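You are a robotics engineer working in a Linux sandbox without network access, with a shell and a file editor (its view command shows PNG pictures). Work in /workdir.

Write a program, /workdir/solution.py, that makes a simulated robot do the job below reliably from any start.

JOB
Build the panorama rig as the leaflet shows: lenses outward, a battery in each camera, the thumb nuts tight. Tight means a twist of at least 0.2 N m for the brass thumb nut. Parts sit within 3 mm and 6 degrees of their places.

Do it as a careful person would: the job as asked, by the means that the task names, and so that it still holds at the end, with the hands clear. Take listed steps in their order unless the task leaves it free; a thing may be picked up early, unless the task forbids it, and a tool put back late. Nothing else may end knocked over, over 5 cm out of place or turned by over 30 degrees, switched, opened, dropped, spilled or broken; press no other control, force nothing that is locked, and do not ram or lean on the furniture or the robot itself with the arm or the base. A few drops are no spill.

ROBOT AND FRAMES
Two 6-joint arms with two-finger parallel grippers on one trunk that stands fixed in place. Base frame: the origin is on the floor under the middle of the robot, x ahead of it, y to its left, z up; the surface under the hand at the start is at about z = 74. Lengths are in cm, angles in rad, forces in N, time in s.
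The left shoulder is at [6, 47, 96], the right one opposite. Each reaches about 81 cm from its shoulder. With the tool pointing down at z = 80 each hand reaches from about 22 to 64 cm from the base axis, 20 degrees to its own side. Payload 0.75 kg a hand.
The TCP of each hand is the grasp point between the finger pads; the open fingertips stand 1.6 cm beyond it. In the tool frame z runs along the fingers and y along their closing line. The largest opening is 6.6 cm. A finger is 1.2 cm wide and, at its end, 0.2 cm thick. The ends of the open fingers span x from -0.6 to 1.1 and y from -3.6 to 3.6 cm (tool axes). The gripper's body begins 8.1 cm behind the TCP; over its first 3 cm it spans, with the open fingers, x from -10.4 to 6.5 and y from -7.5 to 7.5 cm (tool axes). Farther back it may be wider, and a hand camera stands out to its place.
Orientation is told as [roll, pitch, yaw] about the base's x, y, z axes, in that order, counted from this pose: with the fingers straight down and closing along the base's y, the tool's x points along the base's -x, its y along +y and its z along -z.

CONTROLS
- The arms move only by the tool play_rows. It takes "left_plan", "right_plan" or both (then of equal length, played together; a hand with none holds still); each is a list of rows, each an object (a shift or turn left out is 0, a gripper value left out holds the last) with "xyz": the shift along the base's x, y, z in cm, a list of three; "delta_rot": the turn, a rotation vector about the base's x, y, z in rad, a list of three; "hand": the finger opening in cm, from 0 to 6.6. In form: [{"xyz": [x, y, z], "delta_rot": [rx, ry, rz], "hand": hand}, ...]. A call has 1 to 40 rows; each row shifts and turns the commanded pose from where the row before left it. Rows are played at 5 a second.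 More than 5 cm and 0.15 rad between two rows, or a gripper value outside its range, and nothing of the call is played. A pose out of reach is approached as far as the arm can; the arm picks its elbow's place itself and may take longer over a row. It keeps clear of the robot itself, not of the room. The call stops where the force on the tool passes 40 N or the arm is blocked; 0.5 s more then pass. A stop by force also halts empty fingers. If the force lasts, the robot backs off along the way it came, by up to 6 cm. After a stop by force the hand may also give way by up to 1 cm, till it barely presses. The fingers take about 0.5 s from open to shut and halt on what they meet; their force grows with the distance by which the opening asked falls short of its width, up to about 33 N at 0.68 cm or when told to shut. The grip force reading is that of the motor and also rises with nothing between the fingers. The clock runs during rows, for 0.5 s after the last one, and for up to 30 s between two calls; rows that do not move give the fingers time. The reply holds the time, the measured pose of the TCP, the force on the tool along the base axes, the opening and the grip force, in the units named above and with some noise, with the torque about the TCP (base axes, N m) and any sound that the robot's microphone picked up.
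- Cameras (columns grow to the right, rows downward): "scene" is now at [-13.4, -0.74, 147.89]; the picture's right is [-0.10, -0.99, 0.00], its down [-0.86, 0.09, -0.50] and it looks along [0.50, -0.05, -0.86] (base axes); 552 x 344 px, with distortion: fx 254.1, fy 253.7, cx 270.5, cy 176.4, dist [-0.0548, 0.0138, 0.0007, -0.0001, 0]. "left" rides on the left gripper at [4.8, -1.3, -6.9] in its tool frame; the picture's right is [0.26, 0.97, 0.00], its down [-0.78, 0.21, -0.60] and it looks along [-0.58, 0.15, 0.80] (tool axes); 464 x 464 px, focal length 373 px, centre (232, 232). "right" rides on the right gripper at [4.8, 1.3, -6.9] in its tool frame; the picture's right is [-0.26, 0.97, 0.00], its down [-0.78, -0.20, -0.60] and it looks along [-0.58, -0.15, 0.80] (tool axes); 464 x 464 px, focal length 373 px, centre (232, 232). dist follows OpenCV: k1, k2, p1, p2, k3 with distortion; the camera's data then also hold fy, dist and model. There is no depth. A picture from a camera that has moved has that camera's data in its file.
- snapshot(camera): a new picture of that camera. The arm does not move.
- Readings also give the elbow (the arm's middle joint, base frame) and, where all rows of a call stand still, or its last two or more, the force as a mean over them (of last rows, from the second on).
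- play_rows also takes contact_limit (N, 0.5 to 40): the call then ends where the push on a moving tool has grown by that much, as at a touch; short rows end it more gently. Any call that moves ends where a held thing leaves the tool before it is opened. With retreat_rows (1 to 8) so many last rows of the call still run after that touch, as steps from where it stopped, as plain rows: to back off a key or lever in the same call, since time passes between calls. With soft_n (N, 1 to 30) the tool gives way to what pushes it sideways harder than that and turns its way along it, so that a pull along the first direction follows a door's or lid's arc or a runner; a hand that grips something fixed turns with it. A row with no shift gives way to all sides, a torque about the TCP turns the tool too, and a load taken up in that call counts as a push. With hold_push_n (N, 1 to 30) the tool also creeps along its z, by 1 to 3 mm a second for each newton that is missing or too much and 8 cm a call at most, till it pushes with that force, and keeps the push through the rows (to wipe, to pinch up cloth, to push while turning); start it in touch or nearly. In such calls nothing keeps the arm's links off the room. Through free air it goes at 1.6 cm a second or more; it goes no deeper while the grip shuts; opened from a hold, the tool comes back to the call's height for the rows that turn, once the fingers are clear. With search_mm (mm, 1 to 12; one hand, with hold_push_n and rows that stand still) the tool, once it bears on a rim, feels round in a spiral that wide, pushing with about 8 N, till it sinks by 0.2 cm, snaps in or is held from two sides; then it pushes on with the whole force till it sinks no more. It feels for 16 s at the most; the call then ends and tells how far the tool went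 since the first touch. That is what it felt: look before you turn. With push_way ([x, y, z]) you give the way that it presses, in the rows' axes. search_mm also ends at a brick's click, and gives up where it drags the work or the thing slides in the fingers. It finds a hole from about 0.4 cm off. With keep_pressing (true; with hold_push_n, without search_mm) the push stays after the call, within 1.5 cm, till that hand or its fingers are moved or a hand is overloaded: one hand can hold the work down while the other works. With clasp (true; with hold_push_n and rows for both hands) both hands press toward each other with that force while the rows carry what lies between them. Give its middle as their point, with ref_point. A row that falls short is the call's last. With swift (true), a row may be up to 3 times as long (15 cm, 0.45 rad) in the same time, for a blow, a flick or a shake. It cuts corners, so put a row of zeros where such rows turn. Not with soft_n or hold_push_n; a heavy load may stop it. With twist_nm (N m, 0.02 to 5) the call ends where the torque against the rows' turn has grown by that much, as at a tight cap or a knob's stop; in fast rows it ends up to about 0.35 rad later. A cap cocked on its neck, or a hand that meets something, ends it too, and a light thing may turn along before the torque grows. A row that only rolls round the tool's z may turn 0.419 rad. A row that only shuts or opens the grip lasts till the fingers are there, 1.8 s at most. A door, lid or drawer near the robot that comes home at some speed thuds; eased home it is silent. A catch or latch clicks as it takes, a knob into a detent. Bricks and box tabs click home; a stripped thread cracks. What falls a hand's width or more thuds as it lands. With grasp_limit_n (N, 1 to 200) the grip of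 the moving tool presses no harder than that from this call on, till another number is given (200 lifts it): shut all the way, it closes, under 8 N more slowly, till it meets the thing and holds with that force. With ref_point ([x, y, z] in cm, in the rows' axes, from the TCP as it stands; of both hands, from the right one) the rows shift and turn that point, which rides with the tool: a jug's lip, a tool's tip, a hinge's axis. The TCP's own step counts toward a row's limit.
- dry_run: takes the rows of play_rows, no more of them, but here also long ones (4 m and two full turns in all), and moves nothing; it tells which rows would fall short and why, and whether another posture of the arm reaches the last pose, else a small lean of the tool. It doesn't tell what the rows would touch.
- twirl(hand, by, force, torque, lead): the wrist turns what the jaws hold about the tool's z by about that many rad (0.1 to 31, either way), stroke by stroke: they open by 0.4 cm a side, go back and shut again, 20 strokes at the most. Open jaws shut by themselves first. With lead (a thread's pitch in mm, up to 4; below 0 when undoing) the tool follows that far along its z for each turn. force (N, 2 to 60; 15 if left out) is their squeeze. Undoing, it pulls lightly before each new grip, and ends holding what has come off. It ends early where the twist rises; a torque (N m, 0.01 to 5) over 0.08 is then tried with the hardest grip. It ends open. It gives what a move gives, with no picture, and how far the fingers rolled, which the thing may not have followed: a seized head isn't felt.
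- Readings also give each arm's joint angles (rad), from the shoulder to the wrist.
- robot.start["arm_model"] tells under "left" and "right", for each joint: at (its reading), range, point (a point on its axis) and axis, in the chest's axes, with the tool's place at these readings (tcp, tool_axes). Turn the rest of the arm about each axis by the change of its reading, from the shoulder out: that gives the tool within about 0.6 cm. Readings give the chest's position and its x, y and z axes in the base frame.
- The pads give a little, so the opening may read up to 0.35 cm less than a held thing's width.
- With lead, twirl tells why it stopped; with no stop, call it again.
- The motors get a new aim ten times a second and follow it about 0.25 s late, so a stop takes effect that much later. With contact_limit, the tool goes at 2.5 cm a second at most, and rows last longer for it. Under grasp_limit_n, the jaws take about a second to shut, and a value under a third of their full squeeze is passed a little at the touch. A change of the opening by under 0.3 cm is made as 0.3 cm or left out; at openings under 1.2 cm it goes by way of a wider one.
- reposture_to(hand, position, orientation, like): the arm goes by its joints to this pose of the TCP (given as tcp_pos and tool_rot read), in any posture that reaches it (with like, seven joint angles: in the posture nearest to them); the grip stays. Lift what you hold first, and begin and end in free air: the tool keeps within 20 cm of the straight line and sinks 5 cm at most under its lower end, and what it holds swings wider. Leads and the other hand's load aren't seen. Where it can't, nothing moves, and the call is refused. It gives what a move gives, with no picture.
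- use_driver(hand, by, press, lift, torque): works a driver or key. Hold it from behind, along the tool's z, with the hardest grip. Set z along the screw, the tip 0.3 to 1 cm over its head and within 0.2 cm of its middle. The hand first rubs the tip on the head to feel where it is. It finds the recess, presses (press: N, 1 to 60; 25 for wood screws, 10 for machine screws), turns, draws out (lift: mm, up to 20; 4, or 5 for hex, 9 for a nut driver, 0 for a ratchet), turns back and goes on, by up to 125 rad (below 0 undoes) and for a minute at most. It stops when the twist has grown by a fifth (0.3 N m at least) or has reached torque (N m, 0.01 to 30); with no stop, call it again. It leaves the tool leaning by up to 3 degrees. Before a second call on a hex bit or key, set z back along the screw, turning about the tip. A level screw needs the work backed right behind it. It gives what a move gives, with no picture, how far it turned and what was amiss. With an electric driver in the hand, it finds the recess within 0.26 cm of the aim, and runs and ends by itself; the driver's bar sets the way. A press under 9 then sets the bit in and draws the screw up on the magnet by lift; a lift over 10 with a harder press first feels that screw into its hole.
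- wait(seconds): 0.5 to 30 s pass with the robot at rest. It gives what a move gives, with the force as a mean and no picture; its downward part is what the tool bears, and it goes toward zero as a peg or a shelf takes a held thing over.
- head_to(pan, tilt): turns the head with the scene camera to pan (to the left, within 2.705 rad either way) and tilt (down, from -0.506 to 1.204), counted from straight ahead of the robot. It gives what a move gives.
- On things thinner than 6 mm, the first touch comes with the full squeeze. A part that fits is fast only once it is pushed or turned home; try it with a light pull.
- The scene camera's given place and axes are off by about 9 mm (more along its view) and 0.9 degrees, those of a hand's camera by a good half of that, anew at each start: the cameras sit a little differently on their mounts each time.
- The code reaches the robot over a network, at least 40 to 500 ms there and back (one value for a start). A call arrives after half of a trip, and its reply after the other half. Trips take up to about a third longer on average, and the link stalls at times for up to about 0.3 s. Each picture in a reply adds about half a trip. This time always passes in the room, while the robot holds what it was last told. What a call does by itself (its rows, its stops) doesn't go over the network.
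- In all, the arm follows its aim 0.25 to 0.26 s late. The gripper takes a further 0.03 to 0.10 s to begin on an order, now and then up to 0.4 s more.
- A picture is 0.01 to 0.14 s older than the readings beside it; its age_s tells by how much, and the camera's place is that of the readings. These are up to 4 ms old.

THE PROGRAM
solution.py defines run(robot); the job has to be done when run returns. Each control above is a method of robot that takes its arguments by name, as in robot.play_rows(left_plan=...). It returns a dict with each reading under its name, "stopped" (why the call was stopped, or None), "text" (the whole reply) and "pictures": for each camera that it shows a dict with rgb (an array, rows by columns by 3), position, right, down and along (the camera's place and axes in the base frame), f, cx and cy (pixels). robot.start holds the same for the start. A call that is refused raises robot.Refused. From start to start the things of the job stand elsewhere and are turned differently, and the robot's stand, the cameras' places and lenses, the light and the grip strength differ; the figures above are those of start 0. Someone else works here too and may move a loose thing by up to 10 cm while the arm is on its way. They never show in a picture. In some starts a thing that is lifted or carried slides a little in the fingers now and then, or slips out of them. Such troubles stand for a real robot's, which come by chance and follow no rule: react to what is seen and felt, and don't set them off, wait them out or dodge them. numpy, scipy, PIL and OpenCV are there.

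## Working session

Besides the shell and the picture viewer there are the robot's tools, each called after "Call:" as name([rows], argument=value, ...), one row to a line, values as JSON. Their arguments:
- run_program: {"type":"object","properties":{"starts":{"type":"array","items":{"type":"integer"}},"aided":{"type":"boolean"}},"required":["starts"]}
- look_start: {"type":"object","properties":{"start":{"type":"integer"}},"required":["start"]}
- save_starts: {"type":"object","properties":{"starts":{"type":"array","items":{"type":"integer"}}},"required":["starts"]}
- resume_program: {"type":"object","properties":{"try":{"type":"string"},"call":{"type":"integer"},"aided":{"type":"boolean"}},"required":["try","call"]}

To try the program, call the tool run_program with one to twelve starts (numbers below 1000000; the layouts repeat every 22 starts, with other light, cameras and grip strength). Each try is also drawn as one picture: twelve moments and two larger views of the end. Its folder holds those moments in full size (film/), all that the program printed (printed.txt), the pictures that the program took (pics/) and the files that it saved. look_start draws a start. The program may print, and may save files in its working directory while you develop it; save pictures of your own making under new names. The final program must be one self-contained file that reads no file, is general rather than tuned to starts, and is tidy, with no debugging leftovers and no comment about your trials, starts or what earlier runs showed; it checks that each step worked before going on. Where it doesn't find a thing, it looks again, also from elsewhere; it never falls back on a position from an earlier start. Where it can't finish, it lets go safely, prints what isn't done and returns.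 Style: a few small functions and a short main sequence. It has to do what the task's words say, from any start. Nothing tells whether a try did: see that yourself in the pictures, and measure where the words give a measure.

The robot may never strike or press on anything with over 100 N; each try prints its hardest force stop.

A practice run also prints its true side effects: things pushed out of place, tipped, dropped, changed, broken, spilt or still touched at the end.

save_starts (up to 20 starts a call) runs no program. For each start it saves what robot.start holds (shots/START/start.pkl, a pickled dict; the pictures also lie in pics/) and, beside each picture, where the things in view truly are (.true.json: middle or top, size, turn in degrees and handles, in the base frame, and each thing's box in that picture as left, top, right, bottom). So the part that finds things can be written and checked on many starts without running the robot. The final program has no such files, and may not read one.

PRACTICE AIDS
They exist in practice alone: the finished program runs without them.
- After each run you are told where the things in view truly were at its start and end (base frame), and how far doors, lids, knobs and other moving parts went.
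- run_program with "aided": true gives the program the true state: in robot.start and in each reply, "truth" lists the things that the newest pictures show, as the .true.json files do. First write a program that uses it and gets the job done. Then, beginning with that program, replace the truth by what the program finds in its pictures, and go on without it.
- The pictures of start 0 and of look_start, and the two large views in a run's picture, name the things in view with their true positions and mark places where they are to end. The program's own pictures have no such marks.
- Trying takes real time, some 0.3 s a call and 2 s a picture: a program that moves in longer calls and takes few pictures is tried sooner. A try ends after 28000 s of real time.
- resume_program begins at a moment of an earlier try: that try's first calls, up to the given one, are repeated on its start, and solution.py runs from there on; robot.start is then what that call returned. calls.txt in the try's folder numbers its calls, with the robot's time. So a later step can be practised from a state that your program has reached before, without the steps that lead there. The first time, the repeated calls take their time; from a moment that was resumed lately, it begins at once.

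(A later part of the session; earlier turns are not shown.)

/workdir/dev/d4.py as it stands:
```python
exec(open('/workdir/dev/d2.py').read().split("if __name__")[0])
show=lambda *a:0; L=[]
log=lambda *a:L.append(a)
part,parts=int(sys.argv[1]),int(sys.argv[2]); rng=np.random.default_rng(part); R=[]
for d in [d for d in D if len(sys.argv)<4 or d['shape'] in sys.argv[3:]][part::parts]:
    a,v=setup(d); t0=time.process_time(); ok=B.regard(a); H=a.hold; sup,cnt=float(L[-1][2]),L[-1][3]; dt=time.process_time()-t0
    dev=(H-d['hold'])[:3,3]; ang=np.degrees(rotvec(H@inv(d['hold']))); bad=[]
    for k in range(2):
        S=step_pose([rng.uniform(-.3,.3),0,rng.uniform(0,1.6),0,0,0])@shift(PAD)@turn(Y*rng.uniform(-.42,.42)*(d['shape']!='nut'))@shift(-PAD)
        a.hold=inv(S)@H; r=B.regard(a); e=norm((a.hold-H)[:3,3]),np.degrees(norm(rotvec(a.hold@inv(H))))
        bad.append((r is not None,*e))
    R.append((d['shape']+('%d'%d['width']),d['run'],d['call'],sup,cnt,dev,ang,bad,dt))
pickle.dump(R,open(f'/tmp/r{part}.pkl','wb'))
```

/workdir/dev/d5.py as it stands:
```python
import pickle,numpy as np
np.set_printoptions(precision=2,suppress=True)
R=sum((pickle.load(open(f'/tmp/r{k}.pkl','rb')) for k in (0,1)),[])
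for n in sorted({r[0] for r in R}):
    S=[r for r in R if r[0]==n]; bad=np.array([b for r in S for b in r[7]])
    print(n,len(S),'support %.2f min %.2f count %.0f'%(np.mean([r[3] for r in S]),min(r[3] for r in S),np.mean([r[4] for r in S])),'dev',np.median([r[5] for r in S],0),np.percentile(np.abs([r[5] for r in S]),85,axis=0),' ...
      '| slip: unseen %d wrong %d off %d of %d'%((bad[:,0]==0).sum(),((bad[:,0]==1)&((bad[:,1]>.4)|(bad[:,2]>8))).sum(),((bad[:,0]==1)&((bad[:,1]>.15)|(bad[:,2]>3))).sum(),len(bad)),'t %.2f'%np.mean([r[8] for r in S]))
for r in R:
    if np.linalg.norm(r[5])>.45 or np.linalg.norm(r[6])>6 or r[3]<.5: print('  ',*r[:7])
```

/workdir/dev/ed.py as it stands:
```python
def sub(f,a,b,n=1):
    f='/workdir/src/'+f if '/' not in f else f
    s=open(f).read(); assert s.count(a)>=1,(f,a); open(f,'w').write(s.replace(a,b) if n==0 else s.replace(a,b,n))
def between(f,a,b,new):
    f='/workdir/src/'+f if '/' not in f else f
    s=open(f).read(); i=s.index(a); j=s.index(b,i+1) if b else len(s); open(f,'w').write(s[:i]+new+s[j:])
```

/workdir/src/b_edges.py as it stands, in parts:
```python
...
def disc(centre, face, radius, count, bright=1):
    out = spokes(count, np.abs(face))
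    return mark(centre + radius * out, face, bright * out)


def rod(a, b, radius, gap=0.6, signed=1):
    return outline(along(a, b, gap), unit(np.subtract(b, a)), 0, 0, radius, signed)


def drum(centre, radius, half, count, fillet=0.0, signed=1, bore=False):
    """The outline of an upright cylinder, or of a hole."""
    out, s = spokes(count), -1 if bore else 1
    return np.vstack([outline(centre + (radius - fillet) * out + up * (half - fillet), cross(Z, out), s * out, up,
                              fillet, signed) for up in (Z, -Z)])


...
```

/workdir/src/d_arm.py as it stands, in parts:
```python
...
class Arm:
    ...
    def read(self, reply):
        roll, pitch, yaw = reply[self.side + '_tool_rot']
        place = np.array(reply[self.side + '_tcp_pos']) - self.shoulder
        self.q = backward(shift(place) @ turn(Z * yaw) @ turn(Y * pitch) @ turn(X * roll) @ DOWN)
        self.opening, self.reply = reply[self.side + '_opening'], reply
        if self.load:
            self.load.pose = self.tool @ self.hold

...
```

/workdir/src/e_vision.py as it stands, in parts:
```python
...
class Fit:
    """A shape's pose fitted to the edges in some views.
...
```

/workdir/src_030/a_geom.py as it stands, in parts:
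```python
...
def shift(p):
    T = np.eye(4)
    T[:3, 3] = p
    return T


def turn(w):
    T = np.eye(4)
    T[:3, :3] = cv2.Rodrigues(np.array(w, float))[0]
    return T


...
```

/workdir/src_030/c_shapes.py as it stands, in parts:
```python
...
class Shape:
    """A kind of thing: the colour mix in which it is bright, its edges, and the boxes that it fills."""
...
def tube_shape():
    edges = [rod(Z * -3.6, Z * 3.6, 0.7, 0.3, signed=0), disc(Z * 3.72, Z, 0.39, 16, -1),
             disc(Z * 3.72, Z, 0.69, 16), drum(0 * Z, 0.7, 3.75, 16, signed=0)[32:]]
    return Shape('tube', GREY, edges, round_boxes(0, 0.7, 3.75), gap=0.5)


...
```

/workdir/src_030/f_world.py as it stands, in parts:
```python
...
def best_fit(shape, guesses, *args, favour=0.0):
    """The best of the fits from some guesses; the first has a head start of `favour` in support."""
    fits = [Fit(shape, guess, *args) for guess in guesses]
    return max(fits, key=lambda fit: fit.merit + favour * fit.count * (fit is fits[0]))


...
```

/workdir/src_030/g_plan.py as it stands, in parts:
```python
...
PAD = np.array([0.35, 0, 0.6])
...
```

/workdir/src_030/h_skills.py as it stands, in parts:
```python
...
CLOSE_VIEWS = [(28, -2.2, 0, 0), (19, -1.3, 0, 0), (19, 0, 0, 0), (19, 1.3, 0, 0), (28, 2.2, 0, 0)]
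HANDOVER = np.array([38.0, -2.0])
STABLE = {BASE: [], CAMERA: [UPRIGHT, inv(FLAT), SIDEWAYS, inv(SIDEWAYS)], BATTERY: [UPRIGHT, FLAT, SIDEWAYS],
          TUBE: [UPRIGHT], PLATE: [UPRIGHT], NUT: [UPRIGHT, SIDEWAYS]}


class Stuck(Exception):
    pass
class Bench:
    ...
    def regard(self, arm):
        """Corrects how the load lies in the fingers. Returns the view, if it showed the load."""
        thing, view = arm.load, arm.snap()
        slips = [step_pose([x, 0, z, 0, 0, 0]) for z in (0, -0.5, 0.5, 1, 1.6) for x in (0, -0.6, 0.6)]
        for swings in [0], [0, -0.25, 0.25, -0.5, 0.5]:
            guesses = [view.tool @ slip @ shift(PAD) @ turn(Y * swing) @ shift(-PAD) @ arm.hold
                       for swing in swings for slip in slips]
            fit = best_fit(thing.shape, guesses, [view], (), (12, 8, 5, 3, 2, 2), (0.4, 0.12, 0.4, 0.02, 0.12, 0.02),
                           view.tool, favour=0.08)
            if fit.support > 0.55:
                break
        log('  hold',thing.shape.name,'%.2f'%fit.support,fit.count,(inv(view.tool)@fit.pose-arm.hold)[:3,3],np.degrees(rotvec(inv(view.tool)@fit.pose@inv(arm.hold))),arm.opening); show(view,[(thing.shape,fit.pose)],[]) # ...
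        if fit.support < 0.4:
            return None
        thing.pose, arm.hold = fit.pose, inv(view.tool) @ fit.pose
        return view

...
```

View /workdir/view/a.png

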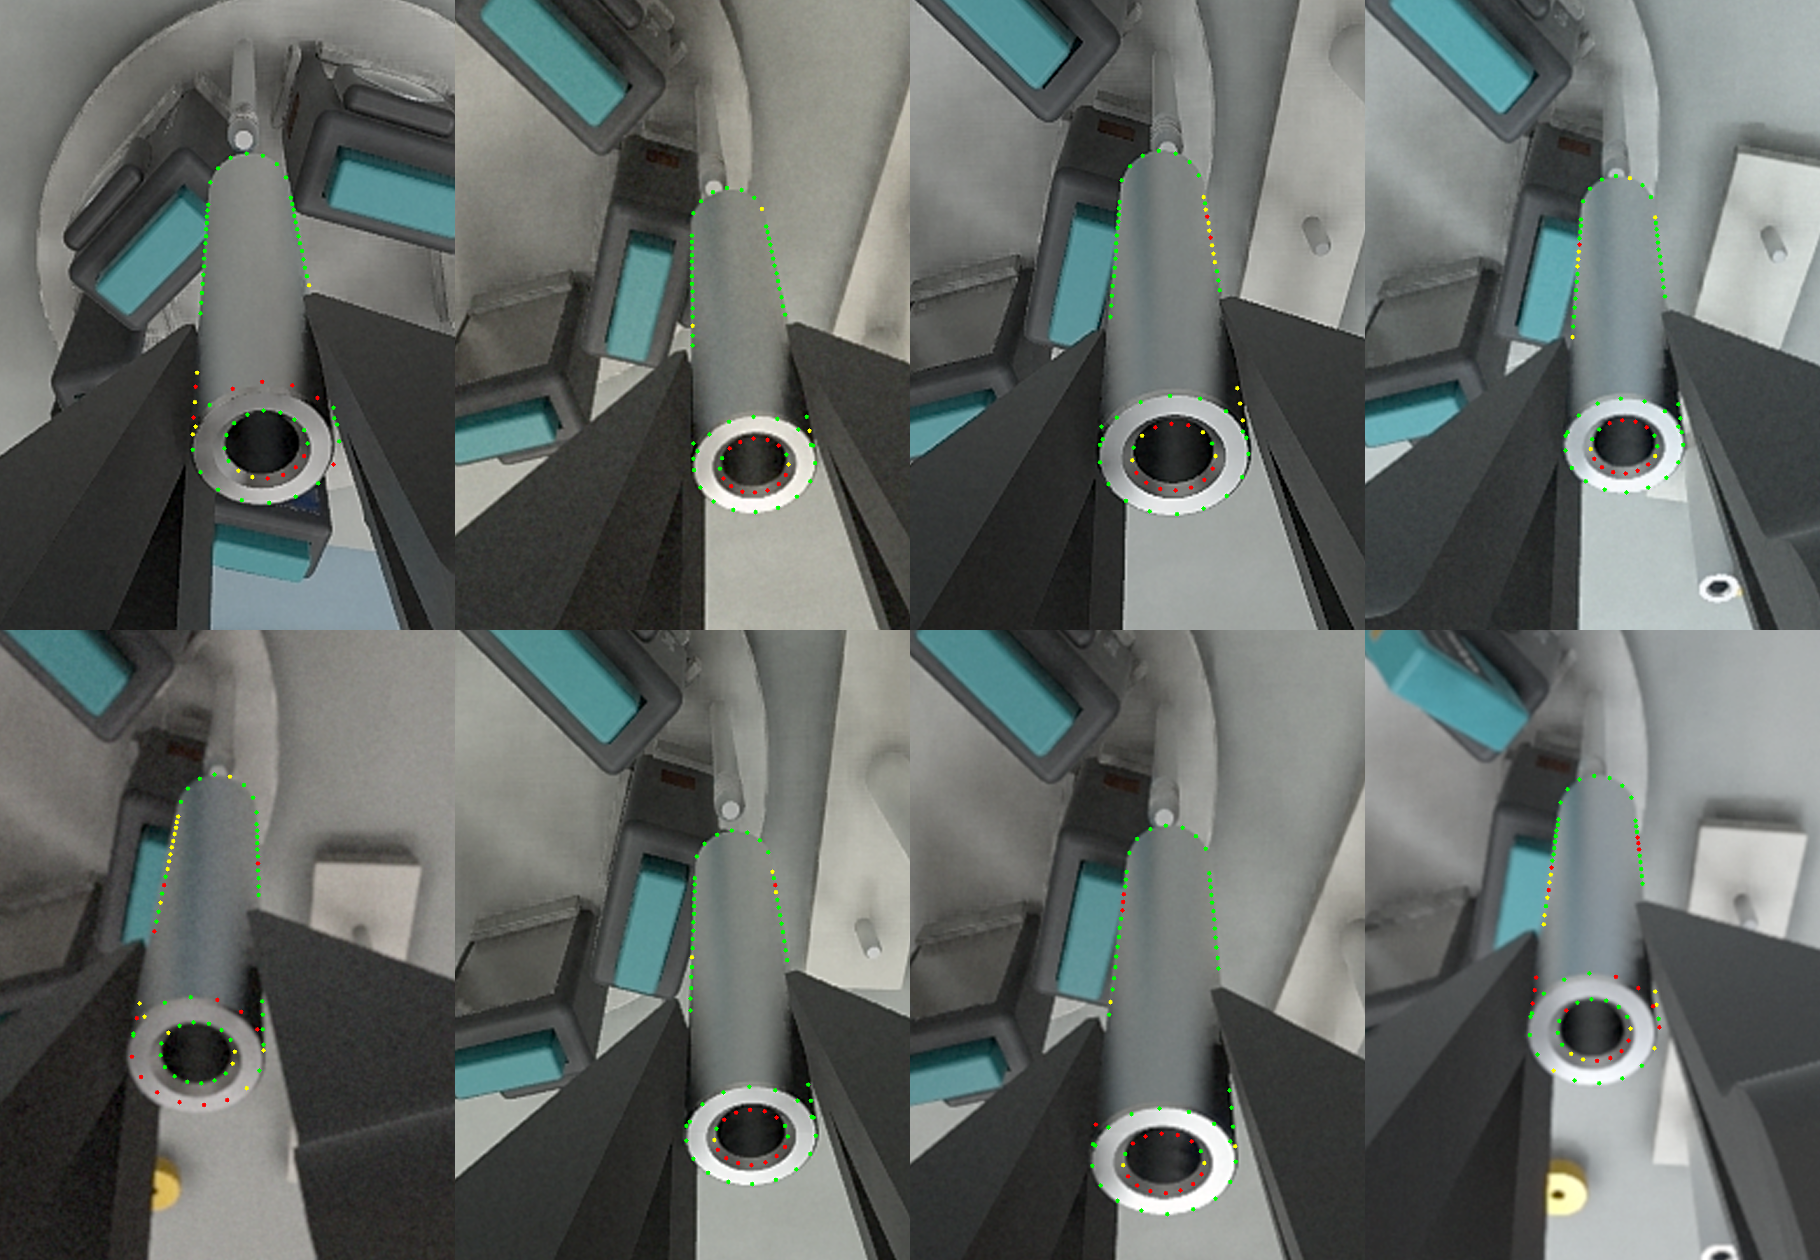

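```bash
cd /workdir && python3 - <<'EOF'
exec(open('/workdir/dev/ed.py').read())
between('c_shapes.py',"    edges = [rod(Z * -3.6","    return Shape('tube'","""    edges = [rod(Z * -3.6, Z * 3.6, 0.7, 0.3, signed=0), drum(0 * Z, 0.7, 3.75, 20, 0.05, signed=0)[40:],
             disc(Z * 3.75, Z, 0.665, 16), disc(Z * 3.75, Z, 0.455, 14, -1), disc(Z * 3.63, Z, 0.35, 10, -1)]
""")
between('h_skills.py',"        slips = [step_pose","        log('  hold'","""        rough = [Fit(thing.shape, view.tool @ slip @ arm.hold, [view], (), (12, 8, 5, 3), HELD, view.tool) for slip in SLIPS]
        guesses = [view.tool @ arm.hold] + [fit.pose for fit in sorted(rough, key=lambda fit: -fit.merit)[:6]]
        fit = best_fit(thing.shape, guesses, [view], (), (8, 5, 3, 2, 2), HELD, view.tool, favour=0.06)
""")
sub('h_skills.py',"HANDOVER = np.array([38.0, -2.0])\n","""HANDOVER = np.array([38.0, -2.0])
# How a thing may lie otherwise than it was taken: slid and swung between the pads.
HELD = (0.4, 0.12, 0.4, 0.02, 0.12, 0.02)
SLIPS = [shift(PAD + (x, 0, z)) @ turn(Y * swing) @ shift(-PAD)
         for x, z, swing in itertools.product((-0.5, 0, 0.5), np.arange(-0.5, 2.1, 0.5), np.linspace(-0.4, 0.4, 5))]
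""")
EOF
(python3 dev/d4.py 0 2 > /tmp/a.txt 2>&1 &); timeout 570 python3 dev/d4.py 1 2; sleep 10; cat /tmp/a.txt; python3 dev/d5.py
```

```text
battery1 115 support 0.72 min 0.52 count 46 dev [ 0.    0.02 -0.08] [0.06 0.03 0.15] swing85 1.2 | slip: unseen 0 wrong 3 off 8 of 230 t 0.21
battery3 19 support 0.72 min 0.52 count 64 dev [-0.01  0.02 -0.02] [0.12 0.04 0.26] swing85 6.1 | slip: unseen 0 wrong 3 off 4 of 38 t 0.23
camera3 118 support 0.74 min 0.61 count 91 dev [ 0.    0.01 -0.04] [0.06 0.03 0.15] swing85 0.6 | slip: unseen 0 wrong 0 off 1 of 236 t 0.27
camera4 18 support 0.76 min 0.62 count 80 dev [-0.01  0.   -0.04] [0.05 0.02 0.1 ] swing85 0.6 | slip: unseen 0 wrong 0 off 0 of 36 t 0.26
nut2 28 support 0.71 min 0.58 count 42 dev [-0.05 -0.01 -0.03] [0.08 0.02 0.08] swing85 1.5 | slip: unseen 0 wrong 1 off 1 of 56 t 0.22
plate2 11 support 0.75 min 0.70 count 176 dev [-0.03 -0.01 -0.05] [0.07 0.02 0.1 ] swing85 0.8 | slip: unseen 0 wrong 0 off 0 of 22 t 0.41
tube1 27 support 0.69 min 0.49 count 83 dev [-0.03  0.   -0.14] [0.12 0.03 0.37] swing85 1.0 | slip: unseen 0 wrong 10 off 14 of 54 t 0.24
   camera3 030_start9 353 0.72 82 [-0.09 -0.04  0.5 ] [ 0.73 -3.77  0.28]
   camera3 030_start11 160 0.72 97 [-0.5  -0.3   1.72] [ 7.11 -0.54 -0.31]
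   camera3 030_start11 366 0.74 84 [0.14 0.06 0.63] [-0.75  3.82  0.34]
   battery1 030_start12 756 0.74 44 [ 0.27  0.06 -0.4 ] [ 1.18 -0.   -0.12]
   battery3 030_start13 628 0.85 45 [0.4  0.09 0.65] [ 1.59 23.14  1.47]
   tube1 030_start13 741 0.49 81 [-0.22 -0.08  0.42] [ 0.01  0.45 -0.  ]
   battery1 030_start1 364 0.69 33 [-0.01  0.03  0.62] [-0.23 -3.58 -0.49]
   battery1 030_start1 465 0.72 39 [-0.02  0.02  0.55] [-0.3   0.15 -0.31]
   camera3 030_start2 262 0.76 92 [-0.09 -0.02  0.53] [0.71 0.34 0.16]
   tube1 030_start6 566 0.56 82 [-0.23 -0.06  0.44] [ 0.33  1.06 -0.  ]
   camera3 030_start9 221 0.72 76 [0.31 0.06 1.95] [-1.08 14.08 -0.89]
   battery1 030_start9 442 0.52 24 [-0.27  0.08  0.07] [-0.85 -8.78  0.27]
   battery3 030_start9 522 0.54 58 [ 0.26 -0.01  0.49] [-0.02  6.07  0.24]
   battery3 030_start9 562 0.77 70 [ 0.04 -0.01 -0.02] [-0.23 -6.25  0.05]
   camera3 030_start12 313 0.7 94 [-0.03 -0.    1.67] [-0.05 -0.03 -0.38]
   battery3 030_start13 540 0.79 38 [0.23 0.04 1.  ] [ 0.41 24.04 -0.49]
```

```bash
cd /workdir && ls && wc -l src/* && cat src/a_geom.py src/b_edges.py src/c_shapes.py
```

```text
dev
pics
runs
shots
solution.py
src
src_030
src_old
start0
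view
  139 src/a_geom.py
   76 src/b_edges.py
  133 src/c_shapes.py
  216 src/d_arm.py
  185 src/e_vision.py
  135 src/f_world.py
  141 src/g_plan.py
  325 src/h_skills.py
  256 src/i_job.py
 1606 total
import itertools
from collections import namedtuple

import cv2
import numpy as np
from scipy.optimize import least_squares

X, Y, Z = np.eye(3)
PI = np.pi
TABLE, MAT_TOP, PLATFORM_TOP, WALL_Y = 74.0, 74.8, 83.4, -61.0
CELL, CORNER, CELLS = 0.25, np.array([17.0, -74.0]), (280, 520)  # the grid of all maps of the table
GRID = np.indices(CELLS, np.float32)
PLACES = CORNER + CELL * np.moveaxis(GRID, 0, -1)


# ---------------------------------------------------------------- geometry (cm, rad; poses are 4 x 4)

def unit(v):
    return v / np.maximum(np.linalg.norm(v, axis=-1, keepdims=True), 1e-9)


def norm(v):
    return float(np.linalg.norm(v))


def cross(a, b):
    return a[..., [1, 2, 0]] * b[..., [2, 0, 1]] - a[..., [2, 0, 1]] * b[..., [1, 2, 0]]


def shift(p):
    T = np.eye(4)
    T[:3, 3] = p
    return T


def turn(w):
    T = np.eye(4)
    T[:3, :3] = cv2.Rodrigues(np.array(w, float))[0]
    return T


def step_pose(x):
    """The pose for a shift x[:3] and a rotation vector x[3:]."""
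    T = turn(x[3:6])
    T[:3, 3] = x[:3]
    return T


def rotvec(T):
    w = np.array([T[2, 1] - T[1, 2], T[0, 2] - T[2, 0], T[1, 0] - T[0, 1]]) / 2
    sine, cosine = norm(w), (np.trace(T[:3, :3]) - 1) / 2
    if sine < 1e-6 and cosine < 0:
        return cv2.Rodrigues(T[:3, :3].copy())[0].ravel()
    return unit(w) * np.arctan2(sine, cosine) if sine > 1e-6 else w


def pose_step(T):
    return np.r_[T[:3, 3], rotvec(T)]


def inv(T):
    U = np.eye(4)
    U[:3, :3] = T[:3, :3].T
    U[:3, 3] = -T[:3, 3] @ T[:3, :3]
    return U


def apply(T, points):
    return np.asarray(points, float) @ T[:3, :3].T + T[:3, 3]


def level(x, y, z, yaw=0.0):
    return step_pose([x, y, z, 0, 0, yaw])


def yaw_of(T):
    return np.arctan2(T[1, 0], T[0, 0])


def rot_only(T):
    return shift(-T[:3, 3]) @ T


def spun(T, yaw):
    return shift(T[:3, 3]) @ turn(Z * yaw) @ rot_only(T)


def spins(count, whole=2 * PI):
    return [turn(Z * whole * k / count) for k in range(count)]


def slab(centre, half, yaw=0.0):
    """A box as a solid: six planes (n, d), with n.p + d < 0 inside."""
    normals = np.r_[np.eye(3), -np.eye(3)]
    return moved(level(*centre, yaw), np.c_[normals, -np.tile(half, 2)])


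def moved(T, solids):
    return solids @ inv(T)


def hidden(eye, points, solids):
    """Which points have one of the solids between them and the eye."""
    if len(solids) == 0 or len(points) == 0:
        return np.zeros(len(points), bool)
    planes = solids.transpose(1, 0, 2)
    a = (planes[..., :3] @ eye + planes[..., 3])[..., None]
    b = planes[..., :3] @ points.T + planes[..., 3:]
    t = a / np.where(np.abs(a - b) < 1e-9, 1e-9, a - b)
    enter = np.where(a > 0, np.where(b > 0, 2, t), 0).max(0)
    leave = np.where(b > 0, np.where(a > 0, -1, t), 1).min(0)
    return (enter < leave).any(0)


def distance(points, solids):
    """How far the nearest of the points is outside the solids (below 0: inside)."""
    if len(solids) == 0 or len(points) == 0:
        return 99.0
    return float((solids[..., :3] @ points.T + solids[..., 3:]).max(1).min())


def inside(pose, low, high):
    """The map of the cells that lie in a rectangle of the pose's frame."""
    local = (PLACES - pose[:2, 3]) @ pose[:2, :2]
    return ((local > low) & (local < high)).all(-1)


def away(point):
    """The map of the distances from a point."""
    return np.linalg.norm(PLACES - point[:2], axis=-1)


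def cell_of(point):
    return tuple(np.clip((point[:2] - CORNER) / CELL + 0.5, 0, np.subtract(CELLS, 1)).astype(int))


def cheapest(costs):
    return np.unravel_index(costs.argmin(), costs.shape)


# ---------------------------------------------------------------- edge models
# An edge sample is a row: point, tangent, two normals, rounding radius, and whether its sign is known.
# Seen along a ray, its dark side is m = tangent x ray; it shows where m has no part against either normal.

def samples(*columns):
    count = len(columns[0])
    return np.hstack([np.broadcast_to(c, (count, 3)) for c in columns[:4]]
                     + [np.full((count, 1), float(c)) for c in columns[4:]])


def along(a, b, gap, least=1):
    a, b = np.array(a, float), np.array(b, float)
    count = max(least, round(norm(b - a) / gap))
    return a + (np.arange(count)[:, None] + 0.5) / count * (b - a)


def outline(points, tangent, n1, n2, radius=0.0, signed=1):
    """Where two faces meet, seen against what lies behind."""
    return np.vstack([samples(points, s * tangent, n1, n2, radius, signed) for s in (1, -1)])


def mark(points, face, dark, signed=1):
    """A border drawn on a face, with the dark side towards `dark`. It doesn't show at a grazing angle."""
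    return samples(points, cross(dark, face), dark + 0.28 * face, dark - 0.28 * face, 0, signed)


def box_edges(centre, half, radius=0.0, gap=0.5, signed=1):
    rows, core = [], np.array(half) - radius
    for k, s1, s2 in itertools.product(range(3), (1, -1), (1, -1)):
        t, n1, n2 = np.roll(np.eye(3), -k, 0) * [[1], [s1], [s2]]
        middle = centre + (n1 + n2) * core
        rows.append(outline(along(middle - t * core, middle + t * core, gap, 6), t, n1, n2, radius, signed))
    return np.vstack(rows)


def patch(centre, face, half, bright=1, gap=0.5):
    """A rectangle on a face; `half` is 0 along the face's normal."""
    rows, (u, v) = [], np.eye(3)[np.abs(face) < 0.5]
    for out, t in ((u, v), (-u, v), (v, u), (-v, u)):
        middle = centre + out * half
        rows.append(mark(along(middle - t * half, middle + t * half, gap), face, bright * out))
    return np.vstack(rows)


def spokes(count, axis=Z):
    angles = (np.arange(count)[:, None] + 0.5) * 2 * PI / count
    return np.cos(angles) * np.roll(axis, 1) + np.sin(angles) * np.roll(axis, 2)


def disc(centre, face, radius, count, bright=1):
    out = spokes(count, np.abs(face))
    return mark(centre + radius * out, face, bright * out)


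def rod(a, b, radius, gap=0.6, signed=1):
    return outline(along(a, b, gap), unit(np.subtract(b, a)), 0, 0, radius, signed)


def drum(centre, radius, half, count, fillet=0.0, signed=1, bore=False):
    """The outline of an upright cylinder, or of a hole."""
    out, s = spokes(count), -1 if bore else 1
    return np.vstack([outline(centre + (radius - fillet) * out + up * (half - fillet), cross(Z, out), s * out, up,
                              fillet, signed) for up in (Z, -Z)])


def placed(T, edges):
    edges = edges.copy()
    edges[:, :12] = (edges[:, :12].reshape(-1, 3) @ T[:3, :3].T).reshape(-1, 12)
    edges[:, :3] += T[:3, 3]
    return edges


def around(count, edges):
    return np.vstack([placed(turn(Z * 2 * PI * k / count), edges) for k in range(count)])


# ---------------------------------------------------------------- the things of the job

POCKET_RADIUS, POST_RADIUS = 5.955, 7.8
FLOOR_OF_BASE, WALL_TOP, POST_TOP = 0.875, 2.05, 10.3
POCKETS = [turn(Z * k * PI / 3) @ shift(X * POCKET_RADIUS) for k in range(6)]
POSTS = [turn(Z * (1 + 4 * k) * PI / 6) @ shift(X * POST_RADIUS) for k in range(3)]
UPRIGHT, FLAT, SIDEWAYS, INVERTED = np.eye(4), turn(Y * PI / 2), turn(X * PI / 2), turn(X * PI)
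HALF_TURNS = [np.eye(4)] + [turn(axis * PI) for axis in (X, Y, Z)]


def skin(boxes, gap):
    """Points all over the faces of boxes, each given as centre, half sizes and perhaps a yaw."""
    parts = []
    for centre, half, *yaw in boxes:
        grid = np.array([*itertools.product(*(np.linspace(-h, h, int(np.ceil(2 * h / gap)) + 1) for h in half))])
        parts.append(apply(level(*centre, *yaw), grid[(np.abs(grid) > np.array(half) - 1e-6).any(1)]))
    return np.vstack(parts)


class Shape:
    """A kind of thing: the colour mix in which it is bright, its edges, and the boxes that it fills."""

    def __init__(self, name, colour, edges, boxes, cores=(), gap=0.7):
        self.name, self.colour, self.edges = name, colour, np.vstack(edges)
        self.solids = np.array([slab(*box) for box in boxes])
        self.cores = np.array([slab(*box) for box in cores]).reshape(-1, 6, 4)
        self.corners, points = np.array([skin([box], 99) for box in boxes]), skin(boxes, gap)
        self.points = points[np.unique((points * 2 / gap).round(), axis=0, return_index=True)[1]]
        self.size = np.linalg.norm(points, axis=1).max()


def round_boxes(z, radius, half, count=4):
    a = PI / count / 2
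    return [((0, 0, z), (radius * np.cos(a), radius * np.sin(a), half), 2 * a * k) for k in range(count)]


def ring_boxes(count, centre, half, start=0.0):
    yaws = start + np.arange(count) * 2 * PI / count
    return [(apply(turn(Z * yaw), centre), half, yaw) for yaw in yaws]


def base_shape():
    walls = [((4.495, 0), (0.128, 1.872)), ((7.417, 0), (0.13, 1.872)),
             ((6.205, 2.512), (1.025, 0.13)), ((6.205, -2.512), (1.025, 0.13))]
    tops = np.vstack([patch(np.r_[c, WALL_TOP], Z, np.r_[h, 0], gap=0.6) for c, h in walls])
    edges = [around(6, tops), disc(Z * FLOOR_OF_BASE, Z, 9.1, 90)]
    edges += [placed(post, rod(Z * 1.2, Z * 9.8, 0.28, 0.8, signed=0)) for post in POSTS]
    posts = ring_boxes(3, (POST_RADIUS, 0, POST_TOP / 2), (0.27, 0.27, POST_TOP / 2), PI / 6)
    boxes = round_boxes(FLOOR_OF_BASE / 2, 9.1, FLOOR_OF_BASE / 2, 6) + posts
    for c, h in walls:
        boxes += ring_boxes(6, (*c, 1.45), (*h, WALL_TOP - 1.45))
    return Shape('base', GREY, edges, boxes)


def camera_shape():
    """x is the way the lens looks, z the way the slot opens."""
    body, block, lens = (1.25, 2.3, 3.3), (0.3, 1.32, 1.32), np.array([1.545, 0.4, 1.55])
    edges = [box_edges(0 * Z, body, 0.38), box_edges(lens, block, 0.235, 0.4),
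             patch(Z * 3.3, Z, np.array([0.607, 1.66, 0]), gap=0.3),
             disc(lens + X * 0.355, X, 1.16, 14, -1), disc(lens + X * 0.355, X, 0.93, 14)]
    return Shape('camera', (0, -0.5, -0.5), edges, [(0 * Z, body), (lens, block)],
                 [(0 * Z, (1.12, 2.17, 3.17)), (lens - X * 0.15, (0.35, 1.22, 1.22))])


def battery_shape():
    body = (0.55, 1.6, 1.7)
    labels = [patch(face * 0.55 - Z * 0.4, face, np.array([0, 1.33, 0.95]), -1, 0.4) for face in (X, -X)]
    return Shape('battery', (-1, 1.5, -0.5), [box_edges(0 * Z, body, 0.14, 0.25)] + labels, [(0 * Z, body)], gap=0.6)


def tube_shape():
    edges = [rod(Z * -3.6, Z * 3.6, 0.7, 0.3, signed=0), drum(0 * Z, 0.7, 3.75, 20, 0.05, signed=0)[40:],
             disc(Z * 3.75, Z, 0.665, 16), disc(Z * 3.75, Z, 0.455, 14, -1), disc(Z * 3.63, Z, 0.35, 10, -1)]
    return Shape('tube', GREY, edges, round_boxes(0, 0.7, 3.75), gap=0.5)


def plate_shape():
    top = Z * 0.48
    ring = np.vstack([disc(top, Z, 6.67, 96), drum(top / 2, 6.67, 0.24, 96)[192:],
                      disc(top, Z, 5.4, 84, -1), drum(top / 2, 5.4, 0.24, 84, bore=True)[168:]])
    knob = [rod(Z * 0.6, Z * 2.5, 1.4, 0.3), drum(Z * 1.43, 1.4, 1.43, 36, 0.35)[:72]]
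    ring = ring[np.cos(3 * np.arctan2(ring[:, 1], ring[:, 0])) < 0.87]
    eye = disc(top + X * POST_RADIUS, Z, 1.09, 24)
    arm = [eye[eye[:, 6] > -0.6], disc(top + X * POST_RADIUS, Z, 0.42, 12, -1)]
    for out in (Y, -Y):
        side = along(X * 1.7 + 0.6 * out, X * 5.2 + 0.6 * out, 0.3)
        arm += [mark(side + top, Z, out), outline(side, X, out, -Z)]
    boxes = (ring_boxes(12, (6.0, 0, 0.24), (0.6, 1.7, 0.24)) + ring_boxes(3, (3.5, 0, 0.24), (3.5, 0.6, 0.24))
             + ring_boxes(3, (POST_RADIUS, 0, 0.24), (1, 1, 0.24)) + round_boxes(1.43, 1.4, 1.43))
    return Shape('plate', (0, -1, 1), [ring, *knob, around(3, np.vstack(arm))], boxes, round_boxes(1.7, 1.3, 1.2, 2))


def nut_shape():
    """The origin is the middle of the knurled head; the collar is below it."""
    edges = [drum(0 * Z, 1.3, 0.49, 28, 0.05), rod(Z * -0.4, Z * 0.4, 1.3, 0.2), drum(Z * -0.75, 0.93, 0.25, 20)[40:],
             disc(Z * 0.5, Z, 0.335, 14, -1), disc(-Z, -Z, 0.4, 14, -1)]
    return Shape('nut', (0, 1, -1), edges, round_boxes(0, 1.3, 0.5) + round_boxes(-0.75, 0.93, 0.25),
                 round_boxes(0, 1.24, 0.43), gap=0.5)


def holder_shape(name, half, height, slots=0, pegs=()):
    edges = [patch(Z * height, Z, np.r_[half, 0], gap=0.6)]
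    edges += [patch(Z * height + Y * 3 * (k - (slots - 1) / 2), Z, np.array([1.74, 0.68, 0]), -1) for k in range(slots)]
    return Shape(name, GREY, edges, [(Z * height / 2, (*half, height / 2))] + [((0, y, 2), (0.2, 0.2, 2)) for y in pegs])


GREY, MAT_HALF, PEGS = (1 / 3,) * 3, np.array([16.5, 40]), (-5, 0, 5)
BASE, CAMERA, BATTERY = base_shape(), camera_shape(), battery_shape()
TUBE, PLATE, NUT = tube_shape(), plate_shape(), nut_shape()
TRAY, STAND = holder_shape('tray', (2.5, 9.3), 1.6, 6), holder_shape('stand', (1.8, 7.5), 1.0, pegs=PEGS)
RIG = Shape('rig', GREY, [BASE.edges], round_boxes(5.5, 9.2, 5.5), gap=9)
MAT = Shape('mat', (1, 0, -1), [patch(0 * Z, Z, np.r_[MAT_HALF, 0], gap=1.5)], [(-Z * 0.4, (*MAT_HALF, 0.4))], gap=40)
LEAFLET = Shape('leaflet', (1, 0, -1), [mark(along(Y * -21, Y * 21, 0.5), Z, -X)],
                [((2 * k + 0.8, 0, 1.65 * (k + 1)), (1.1, 21.5, 1.65 * (k + 1))) for k in range(9)], gap=40)


class Thing:
    def __init__(self, shape, pose):
        self.shape, self.pose = shape, pose
        self.fitted, self.failed_grips, self.times_parked = False, [], 0
        self.tight, self.strokes = False, 0

    @property
    def at(self):
        return self.pose[:3, 3]

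    def points(self):
        return apply(self.pose, self.shape.points)

    def gap_to(self, other):
        return distance(np.vstack([self.at, self.points()]), moved(other.pose, other.shape.solids))
```

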